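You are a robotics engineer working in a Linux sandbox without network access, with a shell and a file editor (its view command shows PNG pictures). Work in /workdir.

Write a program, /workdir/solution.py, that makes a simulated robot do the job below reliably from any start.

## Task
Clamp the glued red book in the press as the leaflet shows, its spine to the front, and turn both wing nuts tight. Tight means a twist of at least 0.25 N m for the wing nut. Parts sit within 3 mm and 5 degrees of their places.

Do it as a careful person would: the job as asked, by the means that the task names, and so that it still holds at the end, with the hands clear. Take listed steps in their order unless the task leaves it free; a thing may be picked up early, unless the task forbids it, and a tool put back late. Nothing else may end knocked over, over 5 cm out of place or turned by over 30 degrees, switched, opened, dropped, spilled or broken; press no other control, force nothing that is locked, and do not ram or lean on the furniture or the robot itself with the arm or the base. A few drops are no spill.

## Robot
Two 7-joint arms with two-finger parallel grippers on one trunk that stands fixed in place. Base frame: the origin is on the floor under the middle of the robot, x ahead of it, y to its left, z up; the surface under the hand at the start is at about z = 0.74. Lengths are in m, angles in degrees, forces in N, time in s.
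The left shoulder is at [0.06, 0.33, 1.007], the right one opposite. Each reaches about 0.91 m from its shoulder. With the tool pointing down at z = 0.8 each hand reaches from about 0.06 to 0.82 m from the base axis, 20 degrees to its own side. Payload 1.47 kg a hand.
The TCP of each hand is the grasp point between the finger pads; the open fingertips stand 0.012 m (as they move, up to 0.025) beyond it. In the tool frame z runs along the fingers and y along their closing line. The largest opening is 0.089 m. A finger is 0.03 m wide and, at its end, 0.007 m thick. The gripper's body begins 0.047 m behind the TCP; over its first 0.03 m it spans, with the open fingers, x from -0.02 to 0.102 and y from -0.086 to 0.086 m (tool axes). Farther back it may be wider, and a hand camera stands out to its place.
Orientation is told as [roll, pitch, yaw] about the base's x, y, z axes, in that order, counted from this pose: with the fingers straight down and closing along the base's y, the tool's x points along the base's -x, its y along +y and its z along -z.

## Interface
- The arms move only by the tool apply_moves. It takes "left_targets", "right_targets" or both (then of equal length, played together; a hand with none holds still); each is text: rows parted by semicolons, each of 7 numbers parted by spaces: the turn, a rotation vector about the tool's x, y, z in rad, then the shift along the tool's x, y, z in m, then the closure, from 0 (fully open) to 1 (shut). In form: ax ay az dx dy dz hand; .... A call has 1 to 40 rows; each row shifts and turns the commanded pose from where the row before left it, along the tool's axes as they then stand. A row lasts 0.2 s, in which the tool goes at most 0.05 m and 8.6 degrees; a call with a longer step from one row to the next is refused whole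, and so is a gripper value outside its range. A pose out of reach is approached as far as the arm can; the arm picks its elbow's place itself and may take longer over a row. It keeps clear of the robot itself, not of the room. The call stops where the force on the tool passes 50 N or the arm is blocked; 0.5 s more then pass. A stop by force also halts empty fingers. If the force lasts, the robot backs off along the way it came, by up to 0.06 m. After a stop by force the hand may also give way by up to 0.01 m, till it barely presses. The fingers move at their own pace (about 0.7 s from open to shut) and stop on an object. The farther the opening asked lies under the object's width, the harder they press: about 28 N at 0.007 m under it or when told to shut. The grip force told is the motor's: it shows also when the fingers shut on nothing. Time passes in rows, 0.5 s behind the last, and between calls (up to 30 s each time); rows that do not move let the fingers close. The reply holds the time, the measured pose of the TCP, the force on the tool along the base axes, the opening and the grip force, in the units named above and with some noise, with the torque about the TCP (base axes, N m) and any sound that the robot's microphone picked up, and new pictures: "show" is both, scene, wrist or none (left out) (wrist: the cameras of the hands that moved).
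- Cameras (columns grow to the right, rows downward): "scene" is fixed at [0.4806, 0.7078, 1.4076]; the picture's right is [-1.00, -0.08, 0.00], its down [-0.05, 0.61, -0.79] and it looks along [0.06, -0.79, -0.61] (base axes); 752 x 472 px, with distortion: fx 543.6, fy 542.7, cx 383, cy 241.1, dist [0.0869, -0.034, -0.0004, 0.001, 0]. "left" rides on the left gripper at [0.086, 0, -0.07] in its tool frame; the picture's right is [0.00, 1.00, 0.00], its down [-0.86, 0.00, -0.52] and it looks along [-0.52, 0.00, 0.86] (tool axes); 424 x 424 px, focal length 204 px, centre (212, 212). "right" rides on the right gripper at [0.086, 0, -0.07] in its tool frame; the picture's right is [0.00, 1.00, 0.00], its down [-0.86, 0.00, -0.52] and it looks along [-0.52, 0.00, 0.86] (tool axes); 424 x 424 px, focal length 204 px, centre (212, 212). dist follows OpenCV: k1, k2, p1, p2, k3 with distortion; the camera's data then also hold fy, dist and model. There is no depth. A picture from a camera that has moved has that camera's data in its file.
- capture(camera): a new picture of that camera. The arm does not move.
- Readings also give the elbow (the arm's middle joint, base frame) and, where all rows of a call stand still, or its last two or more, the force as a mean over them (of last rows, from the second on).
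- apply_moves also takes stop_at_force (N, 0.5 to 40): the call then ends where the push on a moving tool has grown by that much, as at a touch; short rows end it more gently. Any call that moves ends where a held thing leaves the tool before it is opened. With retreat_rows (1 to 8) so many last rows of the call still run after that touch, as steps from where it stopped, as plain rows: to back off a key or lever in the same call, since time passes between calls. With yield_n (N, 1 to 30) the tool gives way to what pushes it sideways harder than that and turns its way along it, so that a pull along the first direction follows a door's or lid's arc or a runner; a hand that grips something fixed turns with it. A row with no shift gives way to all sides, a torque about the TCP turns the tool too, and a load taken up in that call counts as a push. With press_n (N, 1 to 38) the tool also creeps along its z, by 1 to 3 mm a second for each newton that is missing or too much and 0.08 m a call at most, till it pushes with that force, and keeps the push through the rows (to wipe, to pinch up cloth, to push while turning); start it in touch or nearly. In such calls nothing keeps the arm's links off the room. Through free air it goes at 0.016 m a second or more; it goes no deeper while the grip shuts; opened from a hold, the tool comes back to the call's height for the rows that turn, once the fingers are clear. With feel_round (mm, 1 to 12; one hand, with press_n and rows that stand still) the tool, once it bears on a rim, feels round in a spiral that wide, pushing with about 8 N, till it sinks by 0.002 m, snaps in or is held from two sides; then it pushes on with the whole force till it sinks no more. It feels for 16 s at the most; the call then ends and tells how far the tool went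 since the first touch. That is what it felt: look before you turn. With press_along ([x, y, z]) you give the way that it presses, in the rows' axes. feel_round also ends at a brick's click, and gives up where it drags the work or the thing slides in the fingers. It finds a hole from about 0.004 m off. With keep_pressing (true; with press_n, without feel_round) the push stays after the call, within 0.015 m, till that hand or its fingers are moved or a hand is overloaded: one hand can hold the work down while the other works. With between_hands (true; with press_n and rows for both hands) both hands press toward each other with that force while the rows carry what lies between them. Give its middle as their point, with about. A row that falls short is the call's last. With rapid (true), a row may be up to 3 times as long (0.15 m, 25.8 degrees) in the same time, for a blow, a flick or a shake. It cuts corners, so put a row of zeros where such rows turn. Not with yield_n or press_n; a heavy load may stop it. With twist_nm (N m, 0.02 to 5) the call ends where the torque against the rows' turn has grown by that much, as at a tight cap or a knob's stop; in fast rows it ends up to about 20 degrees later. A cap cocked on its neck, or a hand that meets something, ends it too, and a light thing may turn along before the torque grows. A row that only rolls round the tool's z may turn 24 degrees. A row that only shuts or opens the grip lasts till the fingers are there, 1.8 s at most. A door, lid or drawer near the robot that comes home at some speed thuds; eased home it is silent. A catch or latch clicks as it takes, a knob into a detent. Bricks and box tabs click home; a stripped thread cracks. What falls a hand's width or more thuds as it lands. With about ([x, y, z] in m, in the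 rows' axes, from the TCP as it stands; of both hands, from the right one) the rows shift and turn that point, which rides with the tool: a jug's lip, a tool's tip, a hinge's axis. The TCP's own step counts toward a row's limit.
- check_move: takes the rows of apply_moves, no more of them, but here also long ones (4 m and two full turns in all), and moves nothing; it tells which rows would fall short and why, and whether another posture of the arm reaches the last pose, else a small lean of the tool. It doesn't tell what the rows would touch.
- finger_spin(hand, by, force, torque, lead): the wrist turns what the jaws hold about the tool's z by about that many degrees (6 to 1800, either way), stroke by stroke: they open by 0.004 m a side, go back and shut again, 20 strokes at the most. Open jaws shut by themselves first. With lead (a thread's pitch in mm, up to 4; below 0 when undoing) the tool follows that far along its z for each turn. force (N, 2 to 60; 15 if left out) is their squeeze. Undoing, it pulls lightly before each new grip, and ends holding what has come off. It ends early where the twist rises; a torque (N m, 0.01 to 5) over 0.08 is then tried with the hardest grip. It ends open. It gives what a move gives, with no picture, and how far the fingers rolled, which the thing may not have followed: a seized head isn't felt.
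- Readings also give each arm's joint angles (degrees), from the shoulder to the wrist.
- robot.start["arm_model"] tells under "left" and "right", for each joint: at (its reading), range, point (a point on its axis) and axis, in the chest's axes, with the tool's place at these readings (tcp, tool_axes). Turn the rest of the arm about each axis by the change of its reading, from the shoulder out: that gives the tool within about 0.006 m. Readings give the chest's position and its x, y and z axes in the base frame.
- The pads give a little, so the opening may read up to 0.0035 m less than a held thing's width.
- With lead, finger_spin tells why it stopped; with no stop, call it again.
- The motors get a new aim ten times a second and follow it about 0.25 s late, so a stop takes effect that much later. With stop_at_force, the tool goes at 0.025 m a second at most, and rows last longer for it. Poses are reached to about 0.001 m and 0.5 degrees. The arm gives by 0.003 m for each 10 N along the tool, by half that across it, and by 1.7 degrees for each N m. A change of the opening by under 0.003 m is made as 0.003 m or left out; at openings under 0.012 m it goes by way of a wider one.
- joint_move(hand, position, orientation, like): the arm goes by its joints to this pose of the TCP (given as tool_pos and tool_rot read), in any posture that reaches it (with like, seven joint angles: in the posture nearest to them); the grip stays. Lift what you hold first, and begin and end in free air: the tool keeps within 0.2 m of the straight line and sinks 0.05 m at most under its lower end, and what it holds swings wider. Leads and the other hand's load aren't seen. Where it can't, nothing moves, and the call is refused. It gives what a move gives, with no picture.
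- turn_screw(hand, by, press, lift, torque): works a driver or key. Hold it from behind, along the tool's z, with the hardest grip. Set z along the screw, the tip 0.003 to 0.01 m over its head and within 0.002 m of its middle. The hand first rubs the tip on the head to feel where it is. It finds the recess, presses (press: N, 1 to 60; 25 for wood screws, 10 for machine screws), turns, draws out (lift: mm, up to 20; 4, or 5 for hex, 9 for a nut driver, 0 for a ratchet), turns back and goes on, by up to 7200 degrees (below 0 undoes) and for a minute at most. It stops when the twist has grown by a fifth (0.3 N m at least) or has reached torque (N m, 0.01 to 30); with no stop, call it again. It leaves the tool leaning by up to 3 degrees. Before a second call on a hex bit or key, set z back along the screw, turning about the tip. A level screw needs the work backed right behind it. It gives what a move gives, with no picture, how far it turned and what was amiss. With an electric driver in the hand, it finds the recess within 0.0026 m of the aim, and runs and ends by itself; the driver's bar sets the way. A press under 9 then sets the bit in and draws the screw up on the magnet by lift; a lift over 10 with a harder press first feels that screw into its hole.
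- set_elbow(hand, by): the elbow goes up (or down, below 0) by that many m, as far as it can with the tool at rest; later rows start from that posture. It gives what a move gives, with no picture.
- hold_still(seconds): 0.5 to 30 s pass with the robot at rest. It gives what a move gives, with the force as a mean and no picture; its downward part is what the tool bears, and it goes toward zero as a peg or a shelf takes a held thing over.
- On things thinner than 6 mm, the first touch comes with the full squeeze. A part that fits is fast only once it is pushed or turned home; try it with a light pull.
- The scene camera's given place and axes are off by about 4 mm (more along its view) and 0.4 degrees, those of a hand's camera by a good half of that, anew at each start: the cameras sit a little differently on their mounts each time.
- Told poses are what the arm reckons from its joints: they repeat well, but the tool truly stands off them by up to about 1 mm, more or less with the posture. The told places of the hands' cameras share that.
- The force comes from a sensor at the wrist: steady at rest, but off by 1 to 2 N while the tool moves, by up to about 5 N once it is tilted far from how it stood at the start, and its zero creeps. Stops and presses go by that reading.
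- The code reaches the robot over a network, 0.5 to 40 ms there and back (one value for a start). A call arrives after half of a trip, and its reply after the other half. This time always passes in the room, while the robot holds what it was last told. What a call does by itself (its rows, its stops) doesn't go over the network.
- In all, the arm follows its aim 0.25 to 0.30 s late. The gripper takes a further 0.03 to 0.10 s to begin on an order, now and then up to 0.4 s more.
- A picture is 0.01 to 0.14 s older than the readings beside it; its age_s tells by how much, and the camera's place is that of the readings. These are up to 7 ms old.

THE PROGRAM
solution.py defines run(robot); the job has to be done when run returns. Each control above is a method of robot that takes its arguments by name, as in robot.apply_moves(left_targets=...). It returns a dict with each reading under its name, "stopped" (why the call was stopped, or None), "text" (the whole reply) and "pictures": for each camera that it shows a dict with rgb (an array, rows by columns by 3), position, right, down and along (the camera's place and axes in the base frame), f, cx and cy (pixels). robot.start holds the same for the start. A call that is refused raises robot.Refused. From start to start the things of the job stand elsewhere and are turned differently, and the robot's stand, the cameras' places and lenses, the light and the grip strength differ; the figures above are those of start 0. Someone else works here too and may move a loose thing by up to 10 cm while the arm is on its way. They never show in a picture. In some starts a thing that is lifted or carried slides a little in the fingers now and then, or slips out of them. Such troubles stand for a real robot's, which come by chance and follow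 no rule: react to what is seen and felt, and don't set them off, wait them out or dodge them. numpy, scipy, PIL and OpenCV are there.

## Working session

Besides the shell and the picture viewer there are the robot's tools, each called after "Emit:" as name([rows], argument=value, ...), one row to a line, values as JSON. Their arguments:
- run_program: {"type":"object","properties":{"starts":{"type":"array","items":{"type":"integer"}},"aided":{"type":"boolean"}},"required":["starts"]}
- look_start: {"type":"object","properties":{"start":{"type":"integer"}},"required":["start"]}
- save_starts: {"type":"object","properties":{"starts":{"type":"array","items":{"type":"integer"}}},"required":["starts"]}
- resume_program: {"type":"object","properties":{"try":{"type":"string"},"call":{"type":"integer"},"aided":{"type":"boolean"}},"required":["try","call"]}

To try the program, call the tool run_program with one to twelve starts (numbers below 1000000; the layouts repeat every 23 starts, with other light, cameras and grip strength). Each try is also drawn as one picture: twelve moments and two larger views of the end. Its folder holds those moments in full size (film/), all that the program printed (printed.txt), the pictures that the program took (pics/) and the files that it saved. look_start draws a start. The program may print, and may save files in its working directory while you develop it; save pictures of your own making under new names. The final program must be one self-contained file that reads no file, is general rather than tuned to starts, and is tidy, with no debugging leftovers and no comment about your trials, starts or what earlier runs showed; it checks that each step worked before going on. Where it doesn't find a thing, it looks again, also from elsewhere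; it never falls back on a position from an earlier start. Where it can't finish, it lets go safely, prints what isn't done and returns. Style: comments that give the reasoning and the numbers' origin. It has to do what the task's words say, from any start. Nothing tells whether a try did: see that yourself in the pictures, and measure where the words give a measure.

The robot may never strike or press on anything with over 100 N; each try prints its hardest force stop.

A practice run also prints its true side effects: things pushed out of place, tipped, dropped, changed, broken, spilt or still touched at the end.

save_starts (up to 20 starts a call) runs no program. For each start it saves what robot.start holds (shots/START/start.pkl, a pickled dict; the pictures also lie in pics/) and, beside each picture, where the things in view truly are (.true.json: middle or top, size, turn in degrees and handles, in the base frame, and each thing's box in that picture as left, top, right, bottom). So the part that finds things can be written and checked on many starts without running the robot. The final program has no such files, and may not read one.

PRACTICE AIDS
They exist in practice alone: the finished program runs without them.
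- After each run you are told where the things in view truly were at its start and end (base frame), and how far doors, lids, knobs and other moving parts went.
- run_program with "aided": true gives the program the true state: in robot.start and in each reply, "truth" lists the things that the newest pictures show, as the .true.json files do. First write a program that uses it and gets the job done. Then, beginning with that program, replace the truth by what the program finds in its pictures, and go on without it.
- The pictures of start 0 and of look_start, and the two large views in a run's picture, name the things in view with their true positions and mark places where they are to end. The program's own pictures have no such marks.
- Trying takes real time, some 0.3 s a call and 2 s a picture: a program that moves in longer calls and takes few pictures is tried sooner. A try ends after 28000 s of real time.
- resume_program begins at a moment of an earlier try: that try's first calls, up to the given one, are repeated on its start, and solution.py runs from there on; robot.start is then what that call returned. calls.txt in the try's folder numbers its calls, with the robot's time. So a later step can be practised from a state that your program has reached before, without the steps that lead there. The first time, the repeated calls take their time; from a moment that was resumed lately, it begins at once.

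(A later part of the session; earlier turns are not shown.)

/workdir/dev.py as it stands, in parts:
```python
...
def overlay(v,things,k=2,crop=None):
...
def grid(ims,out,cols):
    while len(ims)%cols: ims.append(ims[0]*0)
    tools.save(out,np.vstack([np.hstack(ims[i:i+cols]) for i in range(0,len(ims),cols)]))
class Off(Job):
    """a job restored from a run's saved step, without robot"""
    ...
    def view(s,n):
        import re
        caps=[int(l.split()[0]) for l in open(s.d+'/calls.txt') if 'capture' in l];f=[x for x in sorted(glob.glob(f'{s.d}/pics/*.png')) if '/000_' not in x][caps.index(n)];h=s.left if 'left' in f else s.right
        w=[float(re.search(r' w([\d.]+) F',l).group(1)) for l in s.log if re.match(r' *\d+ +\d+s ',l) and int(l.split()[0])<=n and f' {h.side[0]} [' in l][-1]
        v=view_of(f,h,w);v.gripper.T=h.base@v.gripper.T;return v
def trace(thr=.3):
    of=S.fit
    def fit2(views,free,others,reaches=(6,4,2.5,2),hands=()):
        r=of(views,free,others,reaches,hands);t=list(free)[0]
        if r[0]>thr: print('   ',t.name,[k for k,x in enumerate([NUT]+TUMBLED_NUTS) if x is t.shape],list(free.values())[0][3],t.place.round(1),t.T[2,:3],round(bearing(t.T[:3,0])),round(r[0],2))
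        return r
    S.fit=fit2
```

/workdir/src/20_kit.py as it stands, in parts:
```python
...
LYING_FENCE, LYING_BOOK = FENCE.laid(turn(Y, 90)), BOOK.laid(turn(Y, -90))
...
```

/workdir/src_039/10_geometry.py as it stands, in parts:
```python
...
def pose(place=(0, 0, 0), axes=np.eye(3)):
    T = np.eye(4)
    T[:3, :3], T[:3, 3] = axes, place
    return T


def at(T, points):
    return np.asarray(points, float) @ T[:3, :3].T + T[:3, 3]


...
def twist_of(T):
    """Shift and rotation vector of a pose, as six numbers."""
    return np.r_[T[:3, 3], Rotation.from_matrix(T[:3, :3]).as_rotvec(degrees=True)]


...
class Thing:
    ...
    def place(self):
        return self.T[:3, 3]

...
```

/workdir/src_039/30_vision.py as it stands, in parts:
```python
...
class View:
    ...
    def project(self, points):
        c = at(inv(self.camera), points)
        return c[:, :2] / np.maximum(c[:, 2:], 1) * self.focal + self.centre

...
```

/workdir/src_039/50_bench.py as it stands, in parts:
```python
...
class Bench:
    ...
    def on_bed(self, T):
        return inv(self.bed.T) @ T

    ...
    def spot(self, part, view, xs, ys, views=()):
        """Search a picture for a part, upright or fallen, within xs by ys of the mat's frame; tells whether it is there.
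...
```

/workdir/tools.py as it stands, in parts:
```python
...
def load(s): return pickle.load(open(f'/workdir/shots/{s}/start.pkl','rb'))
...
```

```bash
cd /workdir
cat > cl.sh <<'E'
#!/bin/bash
sed 's/; the commanded pose.*//; s/\/move\/play//; s/\/play//; s/([a-z]* hand): //; s/the force on the tool changed by as much as was asked/FORCE/; s/moved \[[^]]*\]//; s/travel\/cross/tc/; s/swing\/made\/by_joints/sw/; s/bring_[a-z]*\///; s/  */ /g' | cut -c1-${W:-170}
E
chmod +x cl.sh; sed -n '/STEP.*left wing nut on/,$p' runs/039_start203/log.txt | head -62 | ./cl.sh
```

```text
=== STEP 193 left wing nut on its rod
194 292s ut/take/tc r [ -3.4 -107.9 208.8] w41.8 F[ 0.1 -0.7 -0.2] Tz0.04 q[ 52 25 -28 107 35 13 -26]
195 295s und/take/tc/sw r [-159.5 -348.7 209.5] w41.8 F[ 0.4 -0.6 -0.3] Tz0.05 q[ 10 -16 -10 152 -41 5 41]
196 296s ut/take/tc r [-158.8 -348.3 91.1] w44.3 F[-0.2 -0.2 0. ] Tz0.03 q[ -15 6 15 137 -141 4 141]
 fit@198 round/take/stayed/follow wing nut share 0.94 onbed [-154.3 -348.5 -0.5 0. -0. -91.9] 
199 300s work/start_nut/take r [-158.2 -348.6 30.1] w44.3 F[ 0.5 -0.6 -0.2] Tz0.05 q[ -17 16 20 136 -150 14 150]
 fit@201 round/take/stayed/follow wing nut share 0.93 onbed [-154.5 -348.7 -0.4 0. -0. -91.9] 
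202 303s work/start_nut/take/grip r [-158.2 -348.7 30.3] w20.9 F[ 0.6 -0.4 -0.3] Tz0.04 q[ -17 16 20 137 -150 14 150]
203 305s present/tc r [-158.4 -349.2 211.6] w20.9 F[ 0.4 -0.7 -0.8] Tz0.06 q[ 9 -17 -8 152 -40 6 41]
204 307s /present/tc/sw r [ -61.7 -262.9 232.9] w0.0 F[ 0.6 6.2 -3.3] Tz-0.30 q[ 30 1 -17 131 -14 11 18] heard: thud stopped the held thing left the tool
!!! TROUBLE work/start_nut/present/tc/sw/arrive the wing nut slipped out of the fingers
205 308s work/back_off/grip r [ -66.9 -256.3 228.8] w11.9 F[-0.3 -0.3 -0.2] Tz0.01 q[ 30 1 -16 131 -14 11 18]
!!! TROUBLE work/back_off/grip/arrive the right arm did not get where it should
=== STEP 205 left wing nut on its rod
206 310s ook_from/tc/sw r [-149.8 -289.8 210. ] w11.9 F[ 0.2 -0.5 -0.3] Tz0.02 q[ 33 -11 -19 139 -20 28 29]
207 311s sing/find/look_from/tc r [-150.3 -289.7 205.3] w88.9 F[-0.1 -0.3 -0.2] Tz0.01 q[ 33 -10 -19 139 -20 28 29]
210 315s ook_from/tc/sw r [-110.3 -379.8 204.8] w88.9 F[ 0. -0.5 -0.4] Tz-0.01 q[ -9 11 0 108 27 67 -110]
=== STEP 212 left wing nut on its rod
213 320s und/take/tc/sw r [-139.9 -224.8 200.3] w88.9 F[ 0.2 -0.4 -0.3] Tz0.02 q[ -10 8 15 118 45 60 -110]
214 322s ut/take/tc r [-140.2 -224.9 89.9] w45.4 F[ 0.2 -0.8 0. ] Tz0.01 q[ -9 20 16 122 50 47 -121]
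 fit@216 round/take/stayed/follow wing nut share 0.92 onbed [-140.8 -219.4 -0.4 0. -0. -0. ] 
217 327s work/start_nut/take r [-140.6 -224.3 30.2] w45.4 F[ 0.2 -0.8 -0.3] Tz0.01 q[ -9 28 17 121 53 41 -128]
 fit@219 round/take/stayed/follow wing nut share 0.91 onbed [-140.5 -219.3 -0.3 0. -0. 0.5] 
220 329s work/start_nut/take/grip r [-140.6 -224.4 30.1] w20.9 F[ 0.2 -0.7 -0.2] Tz0.02 q[ -9 28 17 121 53 41 -128]
221 331s present/tc r [-140.2 -224.5 131. ] w0.0 F[ 0.4 -0.4 0. ] Tz0.03 q[ -10 14 16 121 48 52 -117] stopped in row 6 the held thing left the tool
!!! TROUBLE work/start_nut/present/tc/arrive the wing nut slipped out of the fingers
222 332s work/back_off/grip r [-139.4 -224.7 131.1] w11.9 F[ 0.6 -0.3 -0.2] Tz0.05 q[ -10 15 16 121 48 52 -117]
223 334s work/back_off r [-139.9 -243.8 154.8] w11.9 F[ 0.3 -0.4 -0.3] Tz0.02 q[ -11 12 15 120 46 56 -116]
=== STEP 223 left wing nut on its rod
224 335s sing/find/look_from/tc r [-140.5 -244. 210.9] w11.9 F[ 0.5 -0.7 -0.5] Tz0.05 q[ -12 7 15 117 44 62 -111]
225 338s ook_from/tc/sw r [-149.7 -290.3 211.4] w11.9 F[ 0.2 -0.4 -0.3] Tz0.02 q[ 31 -11 -18 138 -19 29 28]
226 340s sing/find/look_from/tc r [-150. -290. 204.9] w88.6 F[-0.3 -0.1 -0.4] Tz0.00 q[ 31 -10 -18 139 -19 27 28]
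229 344s ook_from/tc/sw r [-110.4 -379.9 205.2] w88.6 F[ 0.2 -0.3 -0.4] Tz0.01 q[ -9 11 1 107 26 68 -110]
=== STEP 231 left wing nut on its rod
!!! TROUBLE work/start_nut/take/plan the wing nut lies where the hand cannot take it
232 350s work/back_off/grip r [-110.5 -379.9 205.2] w88.6 F[ 0.2 -0.3 -0.6] Tz0.00 q[ -9 11 1 107 26 68 -110]
233 351s work/back_off r [-110.3 -392.9 232.1] w88.6 F[ 0. -0.1 -0.4] Tz-0.01 q[ -10 10 0 104 26 72 -109]
=== STEP 233 left wing nut on its rod
234 355s ook_from/tc/sw r [-150.4 -289.8 205.3] w88.6 F[ 0.2 -0.6 -0.4] Tz0.04 q[ 34 -10 -20 139 -20 28 29]
237 359s ook_from/tc/sw r [-110.3 -380. 204.7] w88.6 F[-0.2 -0.5 -0.6] Tz-0.01 q[ -9 11 0 107 27 67 -110]
=== STEP 239 left wing nut on its rod
!!! TROUBLE work/start_nut/take/plan the wing nut lies where the hand cannot take it
240 365s work/back_off/grip r [-110.2 -380. 204.8] w88.6 F[-0.3 -0.5 -0.6] Tz-0.02 q[ -8 11 0 107 27 67 -110]
241 367s work/back_off r [-110.2 -392.7 232.6] w88.6 F[ 0.1 -0.2 -0.6] Tz0.01 q[ -10 10 0 104 26 72 -109]
=== STEP 241 left wing nut on its rod
242 370s ook_from/tc/sw r [-150.6 -289.9 205. ] w88.6 F[ 0.1 -0.5 -0.6] Tz0.03 q[ 33 -10 -19 139 -20 28 29]
245 375s ook_from/tc/sw r [-110. -379.6 204.4] w88.6 F[-0.3 -0.2 -0.4] Tz-0.02 q[ -10 11 1 107 27 67 -110]
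=== STEP 247 left wing nut on its rod
!!! TROUBLE work/start_nut/take/plan the wing nut lies where the hand cannot take it
248 380s work/back_off/grip r [-110.1 -379.6 204.5] w88.6 F[-0.3 -0.1 -0.4] Tz-0.02 q[ -9 11 1 107 27 67 -110]
249 382s work/back_off r [-110.6 -392.8 232.8] w88.6 F[ 0.1 -0.1 -0.1] Tz0.00 q[ -10 10 1 104 26 72 -109]
=== STEP 249 left wing nut on its rod
250 386s ook_from/tc/sw r [-150.5 -289.4 205. ] w88.6 F[ 0. -0.8 -0.2] Tz0.04 q[ 32 -10 -19 139 -20 28 29]
253 390s ook_from/tc/sw r [-110.8 -379.9 204.9] w88.6 F[ 0.3 -0.3 -0.3] Tz0.01 q[ -9 11 1 107 27 68 -110]
=== STEP 255 left wing nut on its rod
!!! TROUBLE work/start_nut/take/plan the wing nut lies where the hand cannot take it
256 396s work/back_off/grip r [-110.9 -379.9 204.9] w88.6 F[ 0.3 -0.3 -0.3] Tz0.01 q[ -9 11 1 107 27 68 -110]
257 398s work/back_off r [-110.5 -392.5 232.5] w88.6 F[ 0.3 -0.5 -0.2] Tz0.02 q[ -10 11 0 104 26 72 -109]
=== STEP 257 left wing nut on its rod
258 401s ook_from/tc/sw r [-149.8 -289.9 204.7] w88.6 F[ 0.1 -1. -0.1] Tz0.06 q[ 32 -10 -18 139 -19 28 28]
261 406s ook_from/tc/sw r [-110.3 -380.4 204.8] w88.6 F[ 0.1 -0.5 -0.4] Tz0.00 q[ -9 11 0 107 27 68 -110]
=== STEP 263 left wing nut on its rod
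```

```bash
cd /workdir; grep -B8 -m1 TROUBLE runs/039_start206/log.txt | ./cl.sh; grep STEP runs/039_start206/log.txt | head -4; python3 - <<'E'
from dev import *
import re
steps=[int(f[-7:-4]) for f in sorted(glob.glob('runs/039_start206/s*.pkl'))]
B=Off('039_start206',steps[2]);st=pickle.load(open(f'{B.d}/s{steps[2]:03d}.pkl','rb'));print(st['lying'],twist_of(B.on_bed(B.fence.T)))
if st['lying']: B.fence.shape=LYING_FENCE
caps=[int(l.split()[0]) for l in open(B.d+'/calls.txt') if 'capture' in l];ims=[]
for n in [c for c in caps if c<=steps[2]][-2:]:
    v=B.view(n);u=(424-v.project(B.fence.place[None])[0]).astype(int).clip(90,333);ims.append(overlay(v,[B.fence],3,(u[0]-90,u[1]-90,u[0]+90,u[1]+90)))
grid(ims,'v/s.png',2)
E
```

```text
=== STEP 36 fence in its slot
 37 64s ong/take/tc/sw l [-196.1 328.3 205.3] w88.9 F[ 0. -0.7 -0.7] Tz0.00 q[-13 -11 16 135 -33 53 97]
 38 66s nce/take/tc l [-195.9 328.8 104.5] w31.9 F[-0.2 -0.3 -0.1] Tz0.00 q[-14 1 16 140 -47 42 113]
 fit@40 _long/take/stayed/follow fence share 0.94 onbed [-194.1 335. -0.2 -0.1 -0.1 163.7] 
 41 70s work/fit_fence/take l [-195.1 328.9 44. ] w31.9 F[-0.1 -0.6 -0.1] Tz0.01 q[-13 11 14 139 -59 37 125]
 fit@43 _long/take/stayed/follow fence share 0.90 onbed [-194.1 334.8 -0.2 -0.1 -0.1 163.9] 
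 44 72s work/fit_fence/take/grip l [-195.1 328.8 44.2] w8.0 F[ 0.1 -0.6 0. ] Tz0.02 q[-13 11 14 139 -59 37 125]
 45 73s /present/tc l [-196.1 328.1 114.9] w0.0 F[ 0.2 -0.5 -0.5] Tz0.01 q[-13 0 16 140 -45 42 111] stopped in row 4 the held thing left the tool
!!! TROUBLE work/fit_fence/present/tc/arrive the fence slipped out of the fingers
=== STEP 36 fence in its slot
=== STEP 47 fence in its slot
=== STEP 63 fence in its slot
=== STEP 101 fence in its slot
True [  13.42 -284.04   22.21    0.04   -0.11    4.37]
```

View /workdir/v/s.png

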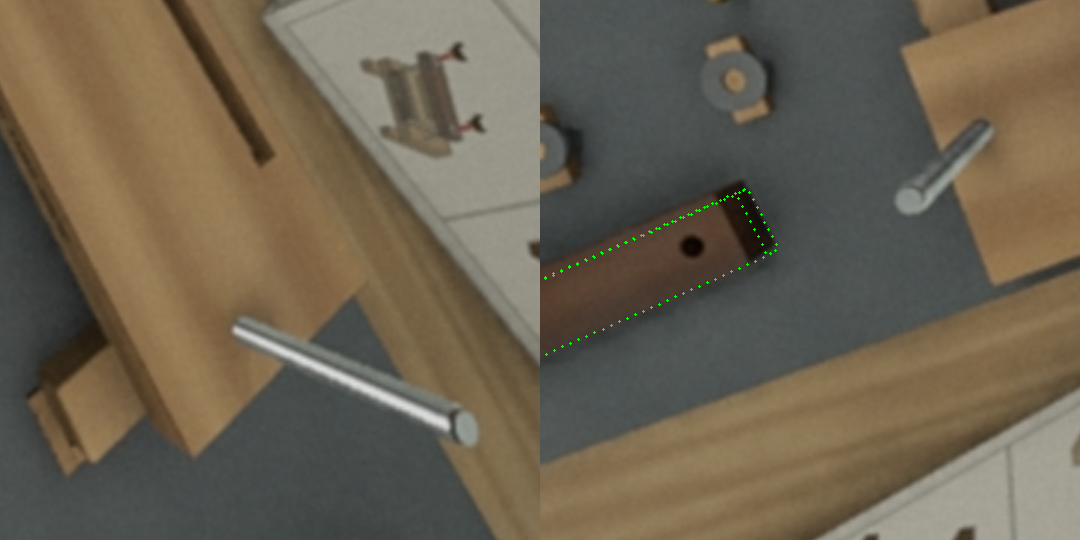

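```bash
cd /workdir; python3 - <<'E'
from dev import *
B=Off('039_start206',47);trace(.35)
caps=[int(l.split()[0]) for l in open(B.d+'/calls.txt') if 'capture' in l];ims=[]
B.book.T,B.board.T=[Off('039_start206',36).parts[i].T for i in (0,1)]
vs=[B.view(n) for n in [c for c in caps if c>47][:2]]
for v in vs:
    B.fence.T=None;print(B.spot(B.fence,v,(-300,150),(-520,520),vs))
for v in vs:
    u=(424-v.project(at(B.kit.T,[(-191,334,10)]))[0]).astype(int).clip(90,333);ims.append(overlay(v,[B.fence],3,(u[0]-90,u[1]-90,u[0]+90,u[1]+90)))
grid(ims,'v/s.png',2)
E
```

```text
    fence [] 12 [498.  390.6 738.2] [ 0.43 -0.32  0.85] -12 0.49
    fence [] 12 [502.3 392.8 747.1] [0.47 0.04 0.88] -29 0.52
    fence [] 12 [494.  378.4 747.2] [0.46 0.05 0.88] -29 0.45
    fence [] 12 [486.2 385.3 734. ] [0.63 0.03 0.78] -27 0.42
    fence [] 0.1 [493.6 398.3 749.3] [0. 0. 1.] -25 0.55
    fence [] 0.1 [491.4 395.7 740.3] [ 0. -0.  1.] -28 0.74
    fence [] 0.1 [504.1 420.1 740.3] [-0. -0.  1.] -28 0.74
    fence [] 0.1 [482.8 379.3 740.3] [-0. -0.  1.] -27 0.55
    fence [] 0.1 [486.5 381.1 749.3] [ 0. -0.  1.] -26 0.41
    fence [] 12 [496.1 396.7 751.1] [ 0.24 -0.01  0.97] -27 0.76
    fence [] 12 [492.5 396.4 742.8] [ 0.2  -0.03  0.98] -27 0.74
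    fence [] 12 [507.  424.4 740.9] [ 0.19 -0.08  0.98] -26 0.81
    fence [] 12 [483.6 380.  741.1] [0.17 0.02 0.99] -28 0.63
    fence [] 12 [509.6 424.1 747.9] [0.22 0.02 0.98] -28 0.5
    fence [] 12 [489.9 386.5 748.4] [ 0.22 -0.04  0.97] -27 0.59
False
    fence [] 0.1 [488.3 399.2 740.3] [0. 0. 1.] -27 0.39
    fence [] 12 [515.9 424.  746.5] [0.38 0.22 0.9 ] -38 0.37
    fence [] 0.1 [491.4 395.8 740.3] [-0.  0.  1.] -28 0.74
    fence [] 0.1 [493.6 398.3 749.3] [0. 0. 1.] -25 0.55
    fence [] 0.1 [504.1 420.1 740.3] [-0. -0.  1.] -28 0.74
    fence [] 0.1 [482.7 379.2 740.3] [-0. -0.  1.] -27 0.54
    fence [] 0.1 [484.5 378.2 749.3] [ 0. -0.  1.] -25 0.39
    fence [] 12 [494.  398.2 744.3] [ 0.2  -0.01  0.98] -28 0.73
    fence [] 12 [496.1 396.7 751.1] [ 0.24 -0.01  0.97] -27 0.76
    fence [] 12 [504.  420.4 740.1] [ 0.17 -0.06  0.98] -26 0.72
    fence [] 12 [483.7 379.7 741.3] [0.18 0.01 0.98] -28 0.65
    fence [] 12 [509.6 424.1 747.9] [0.22 0.02 0.98] -28 0.5
    fence [] 12 [485.5 378.4 747.6] [0.22 0.01 0.98] -28 0.55
False
```

View /workdir/v/s.png

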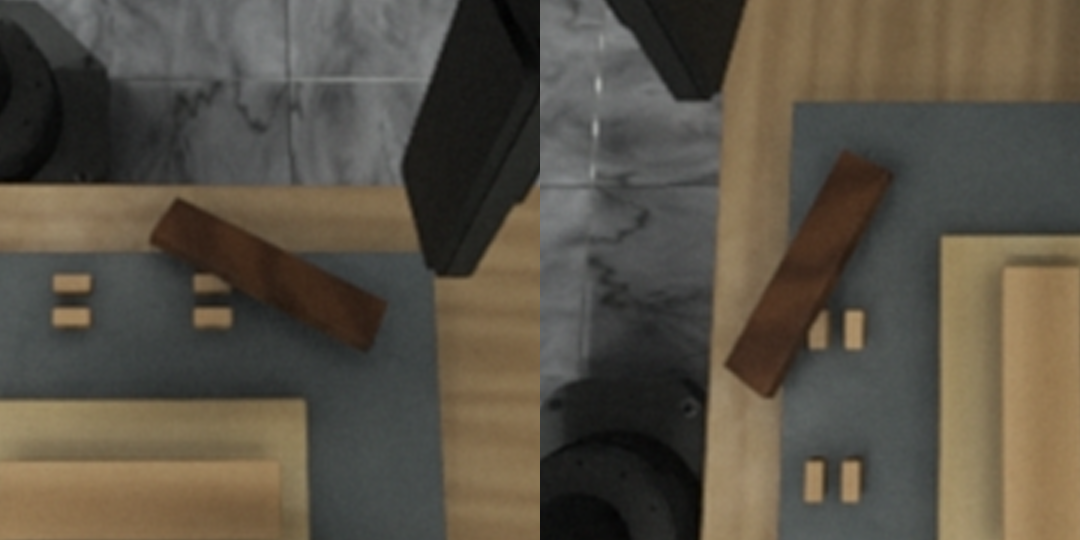

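```bash
cd /workdir; grep -B9 -m1 TROUBLE runs/039_start201/log.txt | ./cl.sh; echo; grep -B12 -m1 TROUBLE runs/039_start207/log.txt | ./cl.sh;  sed -n '/TROUBLE/,$p' runs/039_start207/log.txt | grep -E "fit@.*nut|lower|feel|TROUBLE|STEP" | head -14 | ./cl.sh; echo; grep -B1 -h TROUBLE runs/039_start20[124]/log.txt | grep -v "^--" | ./cl.sh
```

```text
 fit@107 work/lay_book/inspect book share 0.71 onbed [ 48.7 0.5 57.9 -0.5 -90. -0.5] 
 fit@109 firm/inspect/watch_press bed share 0.82 onbed [ 0. 0. -0. 0. -0. -0.] 
 fit@109 lay_book/confirm/inspect book share 0.72 onbed [ 48.8 0.6 57.9 -0.5 -90. -0.5] 
=== STEP 109 pressing board on the book
110 173s ard/take/tc l [ 10.2 30.3 208.7] w88.8 F[ 1.1 -0.6 -0.7] Tz-0.09 q[ 3 25 5 90 31 64 -96]
111 178s ong/take/tc/sw l [-81.1 263.7 208. ] w88.8 F[-0.1 1.1 0.6] Tz-0.02 q[ 30 8 -25 113 -29 65 109]
112 179s ard/take/tc l [-80.7 263.7 102.9] w59.6 F[-0.2 0.5 0.4] Tz-0.02 q[ 28 18 -24 119 -30 51 115]
 fit@114 _long/take/stayed/follow pressing board share 0.94 onbed [ -81.1 269.4 -0.7 0.1 0.1 -179.9] 
115 184s work/lay_board/take l [-76.9 261.1 49.3] w59.6 F[0.5 0.8 1.1] Tz0.02 q[ 25 24 -22 120 -31 43 120] stopped in row 13 FORCE
!!! TROUBLE work/lay_board/take the fingers met something beside the pressing board

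186 278s /present/tc/sw r [-34.1 86. 212.7] w20.8 F[ 0.4 -0.1 -0.4] Tz0.02 q[ 52 22 -23 109 29 12 -22]
187 279s present/tc r [-33.8 86.5 174.1] w20.8 F[ 0.2 0.5 -0.5] Tz-0.02 q[ 48 25 -17 110 34 6 -26]
 fit@189 t/watch_load/watch_press bed share 0.96 onbed [-0. 0. 0. 0. 0. -0.] 
 fit@189 round/present/watch_load wing nut share 0.66 onbed [-32.9 85. 142.1 -7.2 4.8 -60.2] 
190 282s /start_nut/present/settle r [-35.9 85.6 174.8] w20.8 F[ 0.4 0.4 -0.5] Tz-0.02 q[ 32 25 4 114 40 -10 -36]
191 283s work/start_nut/bring_round r [ -5.4 104. 174.1] w20.8 F[ 0.3 0.4 -0.5] Tz-0.02 q[ 37 31 -3 106 39 -5 -34]
192 284s work/start_nut/feel r [ -5. 102.9 164.4] w20.8 F[ 0.2 0.6 -0.5] Tz-0.03 q[ 35 32 -1 106 38 -7 -34]
193 286s work/start_nut/settle r [ -5.1 103. 164.3] w20.8 F[ 0.3 0.1 -0.5] Tz0.02 q[ 35 32 -1 106 38 -7 -34]
194 288s work/start_nut/settle r [ -4.9 103.2 164.5] w20.8 F[ 0.6 0.3 -0.4] Tz0.01 q[ 35 32 -1 106 38 -7 -34]
195 289s work/start_nut/settle r [ -5.3 103.6 164.1] w20.8 F[ 0.6 0.4 -0.4] Tz-0.01 q[ 35 32 -1 106 38 -7 -34]
196 291s work/start_nut/lower/feel r [ -4.7 103.2 159.8] w20.8 F[0.4 0.2 0. ] Tz0.01 q[ 34 32 0 106 38 -8 -34] stopped in row 4 FORCE
197 292s work/start_nut/feel r [ -5. 103.3 163.7] w20.8 F[ 0.3 0.2 -0.8] Tz0.00 q[ 35 32 -1 106 38 -7 -34]
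!!! TROUBLE work/start_nut the nut did not catch the thread
!!! TROUBLE work/start_nut the nut did not catch the thread
=== STEP 198 left wing nut on its rod
 fit@203 round/present/watch_load wing nut share 0.61 onbed [-33.3 86.8 145.1 -7.4 4.3 -60.4] 
206 302s work/start_nut/feel r [ -6.9 102.8 161.9] w20.8 F[ 0.7 0.4 -0.4] Tz0.01 q[ 11 38 31 107 41 -26 -50]
208 305s work/start_nut/lower/feel r [ -6.2 102.5 159.2] w20.8 F[0.2 0.2 0.4] Tz-0.01 q[ 11 38 31 107 40 -27 -49] stopped in row 4 FORCE
209 306s work/start_nut/feel r [ -6.3 102.5 162.8] w20.8 F[ 0.2 0.5 -0.6] Tz-0.04 q[ 11 38 31 107 41 -26 -49]
!!! TROUBLE work/start_nut the nut did not catch the thread
=== STEP 210 left wing nut on its rod
 fit@215 round/present/watch_load wing nut share 0.62 onbed [-30.3 87.8 142.2 0.3 -0.1 -61.2] 
218 317s work/start_nut/feel r [ -7.1 102.1 162.6] w20.8 F[ 0.5 0.3 -0.3] Tz0.00 q[ 31 33 -2 112 1 -21 0]
222 323s work/start_nut/lower/feel r [ -6.5 103.1 156.9] w20.0 F[ 1.5 1. -2.5] Tz0.01 q[ 31 34 -1 112 1 -22 0] stopped in row 4 FORCE
223 324s work/start_nut/feel r [ -6.8 103.1 156.9] w20.0 F[-0.7 0.1 -1. ] Tz0.00 q[ 31 34 -1 112 1 -22 0] stopped in row 2 FORCE
 fit@227 tart_nut/confirm/inspect wing nut share 0.90 onbed [ -0. 105. 128.7 0. 0. -42.1] 
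=== STEP 227 right wing nut on its rod

115 184s work/lay_board/take l [-76.9 261.1 49.3] w59.6 F[0.5 0.8 1.1] Tz0.02 q[ 25 24 -22 120 -31 43 120] stopped in row 13 FORCE
!!! TROUBLE work/lay_board/take the fingers met something beside the pressing board
134 219s /present/tc l [-62.9 324.7 263.5] w15.3 F[-0.2 1.3 0.3] Tz-0.01 q[ 21 8 -23 104 -29 70 100] heard: thud stopped in row 12 the held thing left the tool
!!! TROUBLE work/lay_board/present/tc/arrive the pressing board slipped out of the fingers
244 381s present/tc r [-135.9 -358.7 100.1] w0.0 F[-0.7 -0.5 -0.4] Tz0.10 q[ -2 6 27 138 -64 48 126] stopped in row 4 the held thing left the tool
!!! TROUBLE work/start_nut/present/tc/arrive the wing nut slipped out of the fingers
 99 156s /present/tc/sw l [-61.5 314. 253.1] w0.0 F[-0.4 -0.9 0.7] Tz-0.04 q[ 24 24 -23 87 -22 65 86] heard: thud stopped the held thing left the tool
!!! TROUBLE work/lay_board/present/tc/sw/arrive the pressing board slipped out of the fingers
204 313s present/tc r [-129.8 -321.4 145.8] w0.0 F[ 0. -0.2 1. ] Tz0.01 q[ 80 0 -73 139 76 19 -99] stopped in row 7 the held thing left the tool
!!! TROUBLE work/start_nut/present/tc/arrive the wing nut slipped out of the fingers
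348 550s start_nut/stand_nut/tc r [-145.7 -272.5 114.8] w8.4 F[ 0.5 -0.6 0.7] Tz0.09 q[ 17 18 -3 157 0 -52 1] heard: thud stopped in row 5 the held thing left the tool
!!! TROUBLE work/start_nut/stand_nut/tc/arrive the wing nut slipped out of the fingers
384 605s start_nut/stand_nut/tc r [-202. -279.6 64.8] w0.0 F[-0.8 -0.1 0.4] Tz-0.02 q[ 20 9 -5 135 1 37 -29] stopped in row 3 the held thing left the tool
!!! TROUBLE work/start_nut/stand_nut/tc/arrive the wing nut slipped out of the fingers
 fit@440 d_nut/take/stayed/follow wing nut share 0.36 onbed [-199.1 -270.1 -0.7 0.1 -0. -141.7] 
!!! TROUBLE work/start_nut/stand_nut/take the wing nut does not lie the way it did
```

```bash
cd /workdir; ls; wc -l src/*; cat build.sh; cat src/10_geometry.py src/20_kit.py
```

```text
build.sh
cl.sh
dbg.py
dev.py
ed.py
explib.py
head.sh
kin.py
lg.sh
log.txt
m1.pkl
m1.py
m2.py
m3.py
m4.py
meas.py
ov.py
pics
res.sh
runs
seq1.py
seq2.py
seq3.py
seq4.py
seq5.py
short.py
shots
solution.py
src
src_031
src_036
src_039
start0
t1.py
t2.py
t3.py
t3p.py
t4.py
t5.py
tools.py
tp.py
tr.sh
v
x_drop.py
x_survey.py
  156 src/10_geometry.py
   68 src/20_kit.py
  233 src/30_vision.py
  199 src/40_arm.py
  237 src/50_bench.py
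  520 src/60_job.py
 1413 total
#!/bin/bash
cd /workdir
cat src/[0-9]*.py > solution.py
for f in "$@"; do cat $f >> solution.py; done
import contextlib
import functools
import itertools

import cv2
import numpy as np
from scipy.spatial.transform import Rotation

X, Y, Z = np.eye(3)


# ---------------------------------------------------------------------------- geometry

def turn(axis, degrees):
    return Rotation.from_rotvec(np.radians(degrees) * unit(axis)).as_matrix()


def unit(v):
    return v / (np.linalg.norm(v, axis=-1, keepdims=True) + 1e-12)


def pose(place=(0, 0, 0), axes=np.eye(3)):
    T = np.eye(4)
    T[:3, :3], T[:3, 3] = axes, place
    return T


def at(T, points):
    return np.asarray(points, float) @ T[:3, :3].T + T[:3, 3]


def inv(T):
    return np.linalg.inv(T)


def shifted(T, by):
    return pose(by) @ T


def turned(T, point, axis, degrees):
    return pose(point, turn(axis, degrees)) @ pose(-np.asarray(point)) @ T


def twist_of(T):
    """Shift and rotation vector of a pose, as six numbers."""
    return np.r_[T[:3, 3], Rotation.from_matrix(T[:3, :3]).as_rotvec(degrees=True)]


def pose_of(twist):
    return pose(twist[:3], Rotation.from_rotvec(twist[3:], degrees=True).as_matrix())


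def bearing(v):
    return np.degrees(np.arctan2(v[1], v[0]))


def wrap(degrees, period=360):
    return (degrees + period / 2) % period - period / 2


class Prism:
    """A convex solid: an outline swept along one axis, of one material."""

    def __init__(self, outline, span, axis=2, stuff=None, T=np.eye(4)):
        self.moved = functools.partial(Prism, outline, span, axis, stuff)
        ring = np.array(outline, float)
        n = len(ring)
        side = unit((np.roll(ring, -1, 0) - ring)[:, ::-1] * [1, -1])
        side *= np.sign(side[0] @ (ring[0] - ring.mean(0)))
        self.corners = at(T, np.vstack([np.insert(ring, axis, w, 1) for w in sorted(span)]))
        self.normals = np.vstack([np.insert(side, axis, 0, 1), -np.eye(3)[axis], np.eye(3)[axis]]) @ T[:3, :3].T
        self.offsets = (self.corners @ self.normals.T).max(0)
        self.stuff = stuff
        self.edges = [(self.corners[a], self.corners[b], self.normals[f], self.normals[g])
                      for i in range(n) for a, b, f, g in ((i, (i + 1) % n, i, n),
                                                           (n + i, n + (i + 1) % n, i, n + 1),
                                                           (i, n + i, (i - 1) % n, i))]

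    def gap(self, points):
        """Distance to the solid, negative inside; it errs on the small side near corners."""
        return (points @ self.normals.T - self.offsets).max(1)

    def hides(self, points, eye, grow):
        room = self.offsets + grow - points @ self.normals.T
        rate = (eye - points) @ self.normals.T
        t = room / np.where(abs(rate) < 1e-9, 1e-9, rate)
        return np.where(rate < 0, t, 0).max(1) < np.where(rate >= 0, t, 1).min(1)


def rectangle(xs, ys):
    return [(xs[0], ys[0]), (xs[1], ys[0]), (xs[1], ys[1]), (xs[0], ys[1])]


def circle(x, y, radius, n=24):
    a = np.arange(n) * 2 * np.pi / n
    return (x, y) + radius / np.cos(np.pi / n) ** 0.5 * np.c_[np.cos(a), np.sin(a)]


def box(xs, ys, zs, stuff=None):
    return Prism(rectangle(xs, ys), zs, 2, stuff)


class Shape:
    """Solids, and the rims of holes in their top faces, with points spaced along all edges."""

    def __init__(self, solids, rims=(), spacing=4, own=np.eye(4)):
        self.solids, self.spacing, self.own = solids, spacing, own
        edges = [(*e, s.stuff) for s in solids for e in s.edges]
        for outline, z in rims:
            rim = np.insert(np.array(outline, float), 2, z, 1)
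            edges += [(a, b, Z, Z, None) for a, b in zip(rim, np.roll(rim, 1, 0))]
        rows = []
        for a, b, f, g, stuff in edges:
            n = max(1, round(np.linalg.norm(b - a) / spacing))
            crease = f @ g < 0.7 or f is g
            rows += [(a + (b - a) * (i + 0.5) / n, unit(b - a), f, g, crease, stuff) for i in range(n)]
        (self.points, self.tangents, self.face_a, self.face_b,
         self.crease, self.stuff) = map(np.array, zip(*rows))
        self.corners = np.vstack([s.corners for s in solids])
        self.low, self.high = self.corners.min(0), self.corners.max(0)
        self.middle = (self.low + self.high) / 2
        self.radius = np.linalg.norm(self.corners - self.middle, axis=1).max()

    def laid(self, axes):
        """The shape in another stance, again with its frame under its middle; own tells where the old frame is."""
        T = pose(-np.r_[(axes @ self.middle)[:2], (self.corners @ axes[2]).min()], axes)
        return Shape([s.moved(T) for s in self.solids], spacing=self.spacing, own=T)

    def touches(self, points, margin):
        points = points[((points > self.low - margin) & (points < self.high + margin)).all(1)]
        return len(points) > 0 and any(s.gap(points).min() < margin for s in self.solids)


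class Thing:
    def __init__(self, name, shape, T=None):
        self.name, self.shape, self.T = name, shape, T
        self.upright = shape

    @property
    def place(self):
        return self.T[:3, 3]

    def hides(self, points, eye, grow):
        back = inv(self.T)
        points, eye = at(back, points), at(back, eye)
        return np.any([s.hides(points, eye, grow) for s in self.shape.solids], axis=0)

    def holds(self, point, margin):
        return self.shape.touches(at(inv(self.T), [point]), margin)

    def touches(self, other, margin):
        """Whether the edges of either come within the margin of the other's solids."""
        apart = np.linalg.norm(at(self.T, self.shape.middle) - at(other.T, other.shape.middle))
        return apart < self.shape.radius + other.shape.radius + margin and any(
            a.shape.touches(at(inv(a.T) @ b.T, np.vstack([b.shape.corners, b.shape.points])), margin)
            for a, b in ((self, other), (other, self)))


# ---------------------------------------------------------------------------- the kit and the hand
# Sizes were measured on the parts. The bed's frame lies on the mat midway between the rods, with x
# toward the fence and y along the rods' line. A part's frame lies under its middle, with y along it.

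SIDES = (1, -1)
QUADRANTS = list(itertools.product(SIDES, SIDES))
MAT_THICK = 9
BED_FRONT, BED_TOP = -45.4, 46
ROD_Y, ROD_TOP = 105, 129
SLOT_X, SLOT_FLOOR, FENCE_FACE = 52.6, 34, 48.6
BOOK_WIDE, BOOK_TOP, BOARD_TOP, BAR_TOP, WASHER_TOP = 108, 70, 96, 118, 120
STRIP_TOP = 8
PITCH = 1.5

# The mat with what is fixed on it: pegs for fence and book, strips for the washers, stops for the bed.
KIT = Shape([box((-205, 95), (-420, 420), (-MAT_THICK, 0), 'mat')] +
            [box((-177 + a * 5, -177 + a * 12), (270 + b * 26, 270 + b * 44), (0, 10), 'beech') for a, b in QUADRANTS] +
            [box((40 + a * 13, 40 + a * 21), (270 + b * 41, 270 + b * 59), (0, 30), 'beech') for a, b in QUADRANTS] +
            [box((-77, -37), (y - 7.7, y + 7.7), (0, STRIP_TOP), 'beech') for y in (-220, -320)] +
            [box((a * x, a * 82.8), (b * y, b * 127.5), (0, 4.7), 'beech')
             for a, b in QUADRANTS for x, y in ((75.7, 96), (51, 120.8))], spacing=7)
SLOT = (rectangle((46.9, 58.5), (-61.7, 61.7)), BED_TOP)
BED = Shape([box((BED_FRONT, 67.8), (-125, 125), (22, BED_TOP), 'beech')] +
            [box((-75, 75), (s * 91, s * 119), (0, 22), 'beech') for s in SIDES] +
            [Prism(circle(0, s * ROD_Y, 5, 12), (BED_TOP, ROD_TOP - 0.5)) for s in SIDES], [SLOT])
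STATION = Shape(KIT.solids + BED.solids, [SLOT], spacing=5)
# The table, and the space behind the mat in which the leaflet leans back.
TABLE = box((-250, 500), (-700, 700), (-60, -MAT_THICK))
ROOM = Shape([TABLE, Prism([(112, -9), (245, 270), (500, 270), (500, -9)], (-700, 700), 1)], spacing=100)

FENCE = Shape([box((-4, 4), (-60, 60), (0, 32), 'walnut')])
BOOK = Shape([box((-12, 12), (-76, 76), (0, 105.3), 'red')])      # without the spine's rounding
BOARD = Shape([box((-47, 47), (-80, 80), (0, 10), 'beech'), box((-17.75, 17.75), (-65, 65), (10, 26), 'beech')])
BAR = Shape([box((-19, 19), (-125, 125), (0, 22), 'walnut')], [(circle(0, s * ROD_Y, 5.35), 22) for s in SIDES])
WASHER = Shape([Prism(circle(0, 0, 15, 36), (0, 2))], [(circle(0, 0, 5.2), 2)])
WING = np.array([(9, 1.2), (21, 8.7), (26, 18.7), (24.3, 23), (20, 25), (8.7, 12.7)])
NUT = Shape([Prism(circle(0, 0, 10.5), (0, 13), stuff='brass')] +
            [Prism(WING * (s, 1), (-1.7, 1.7), 0, 'brass') for s in SIDES], [(circle(0, 0, 5), 13)], spacing=2.5)

# How parts lie when they have fallen over. A nut lies on its hub's side, rolled till a wing is down,
# or on both wings and the hub's upper rim, or on its wings and leaning on something.
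LYING_FENCE, LYING_BOOK = FENCE.laid(turn(Y, 90)), BOOK.laid(turn(Y, -90))
TUMBLED_NUTS = [NUT.laid(turn(Y, tilt) @ turn(Z, roll)) for tilt, roll in ((127, 0), (90, -17), (90, 17), (170, 0))]
ELBOW_ROOM = Shape([Prism(circle(0, 0, 45), (3, 30))])      # what a nut needs to fall upright and be taken
FALLEN = {FENCE: [LYING_FENCE], BOOK: [LYING_BOOK], NUT: TUMBLED_NUTS}

FULL_OPEN = 88.8
HALF_FINGER = 15


def tip_beyond(width):
    """How far the fingertips stand beyond the TCP: they swing on 55 mm links."""
    return np.sqrt(55 ** 2 - (width / 2 - 9.3) ** 2) - 30


@functools.cache
def hand_shape(width, with_camera=True):
    """The gripper at an opening, in its tool frame."""
    y, z = width / 2, tip_beyond(width)
    out, back = (np.interp(width, (0, 24, FULL_OPEN), v) for v in ((52, 63, 87), (-38, -45, -68)))
    finger = np.array([(y, z), (y + 7, z), (y + 13, z - 11), (y + 13, z - 45), (y, z - 45)])
    links = np.array([(y + 5, z - 45), (y + 13, z - 30), (y + 27, z - 38), (out, back), (out, back - 14), (20, -90)])
    solids = [box((-36, 36), (-51, 51), (-155, -48)), box((-57, -36), (-17, 17), (-119, -82)),
              box((-48, 48), (-48, 48), (-290, -155))]
    solids += [Prism(side * (s, 1), (-half, half), 0) for s in SIDES for side, half in ((finger, HALF_FINGER), (links, 14))]
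    return Shape(solids + [box((36, 112), (-23, 23), (-102, -62))] * with_camera, spacing=6)
```

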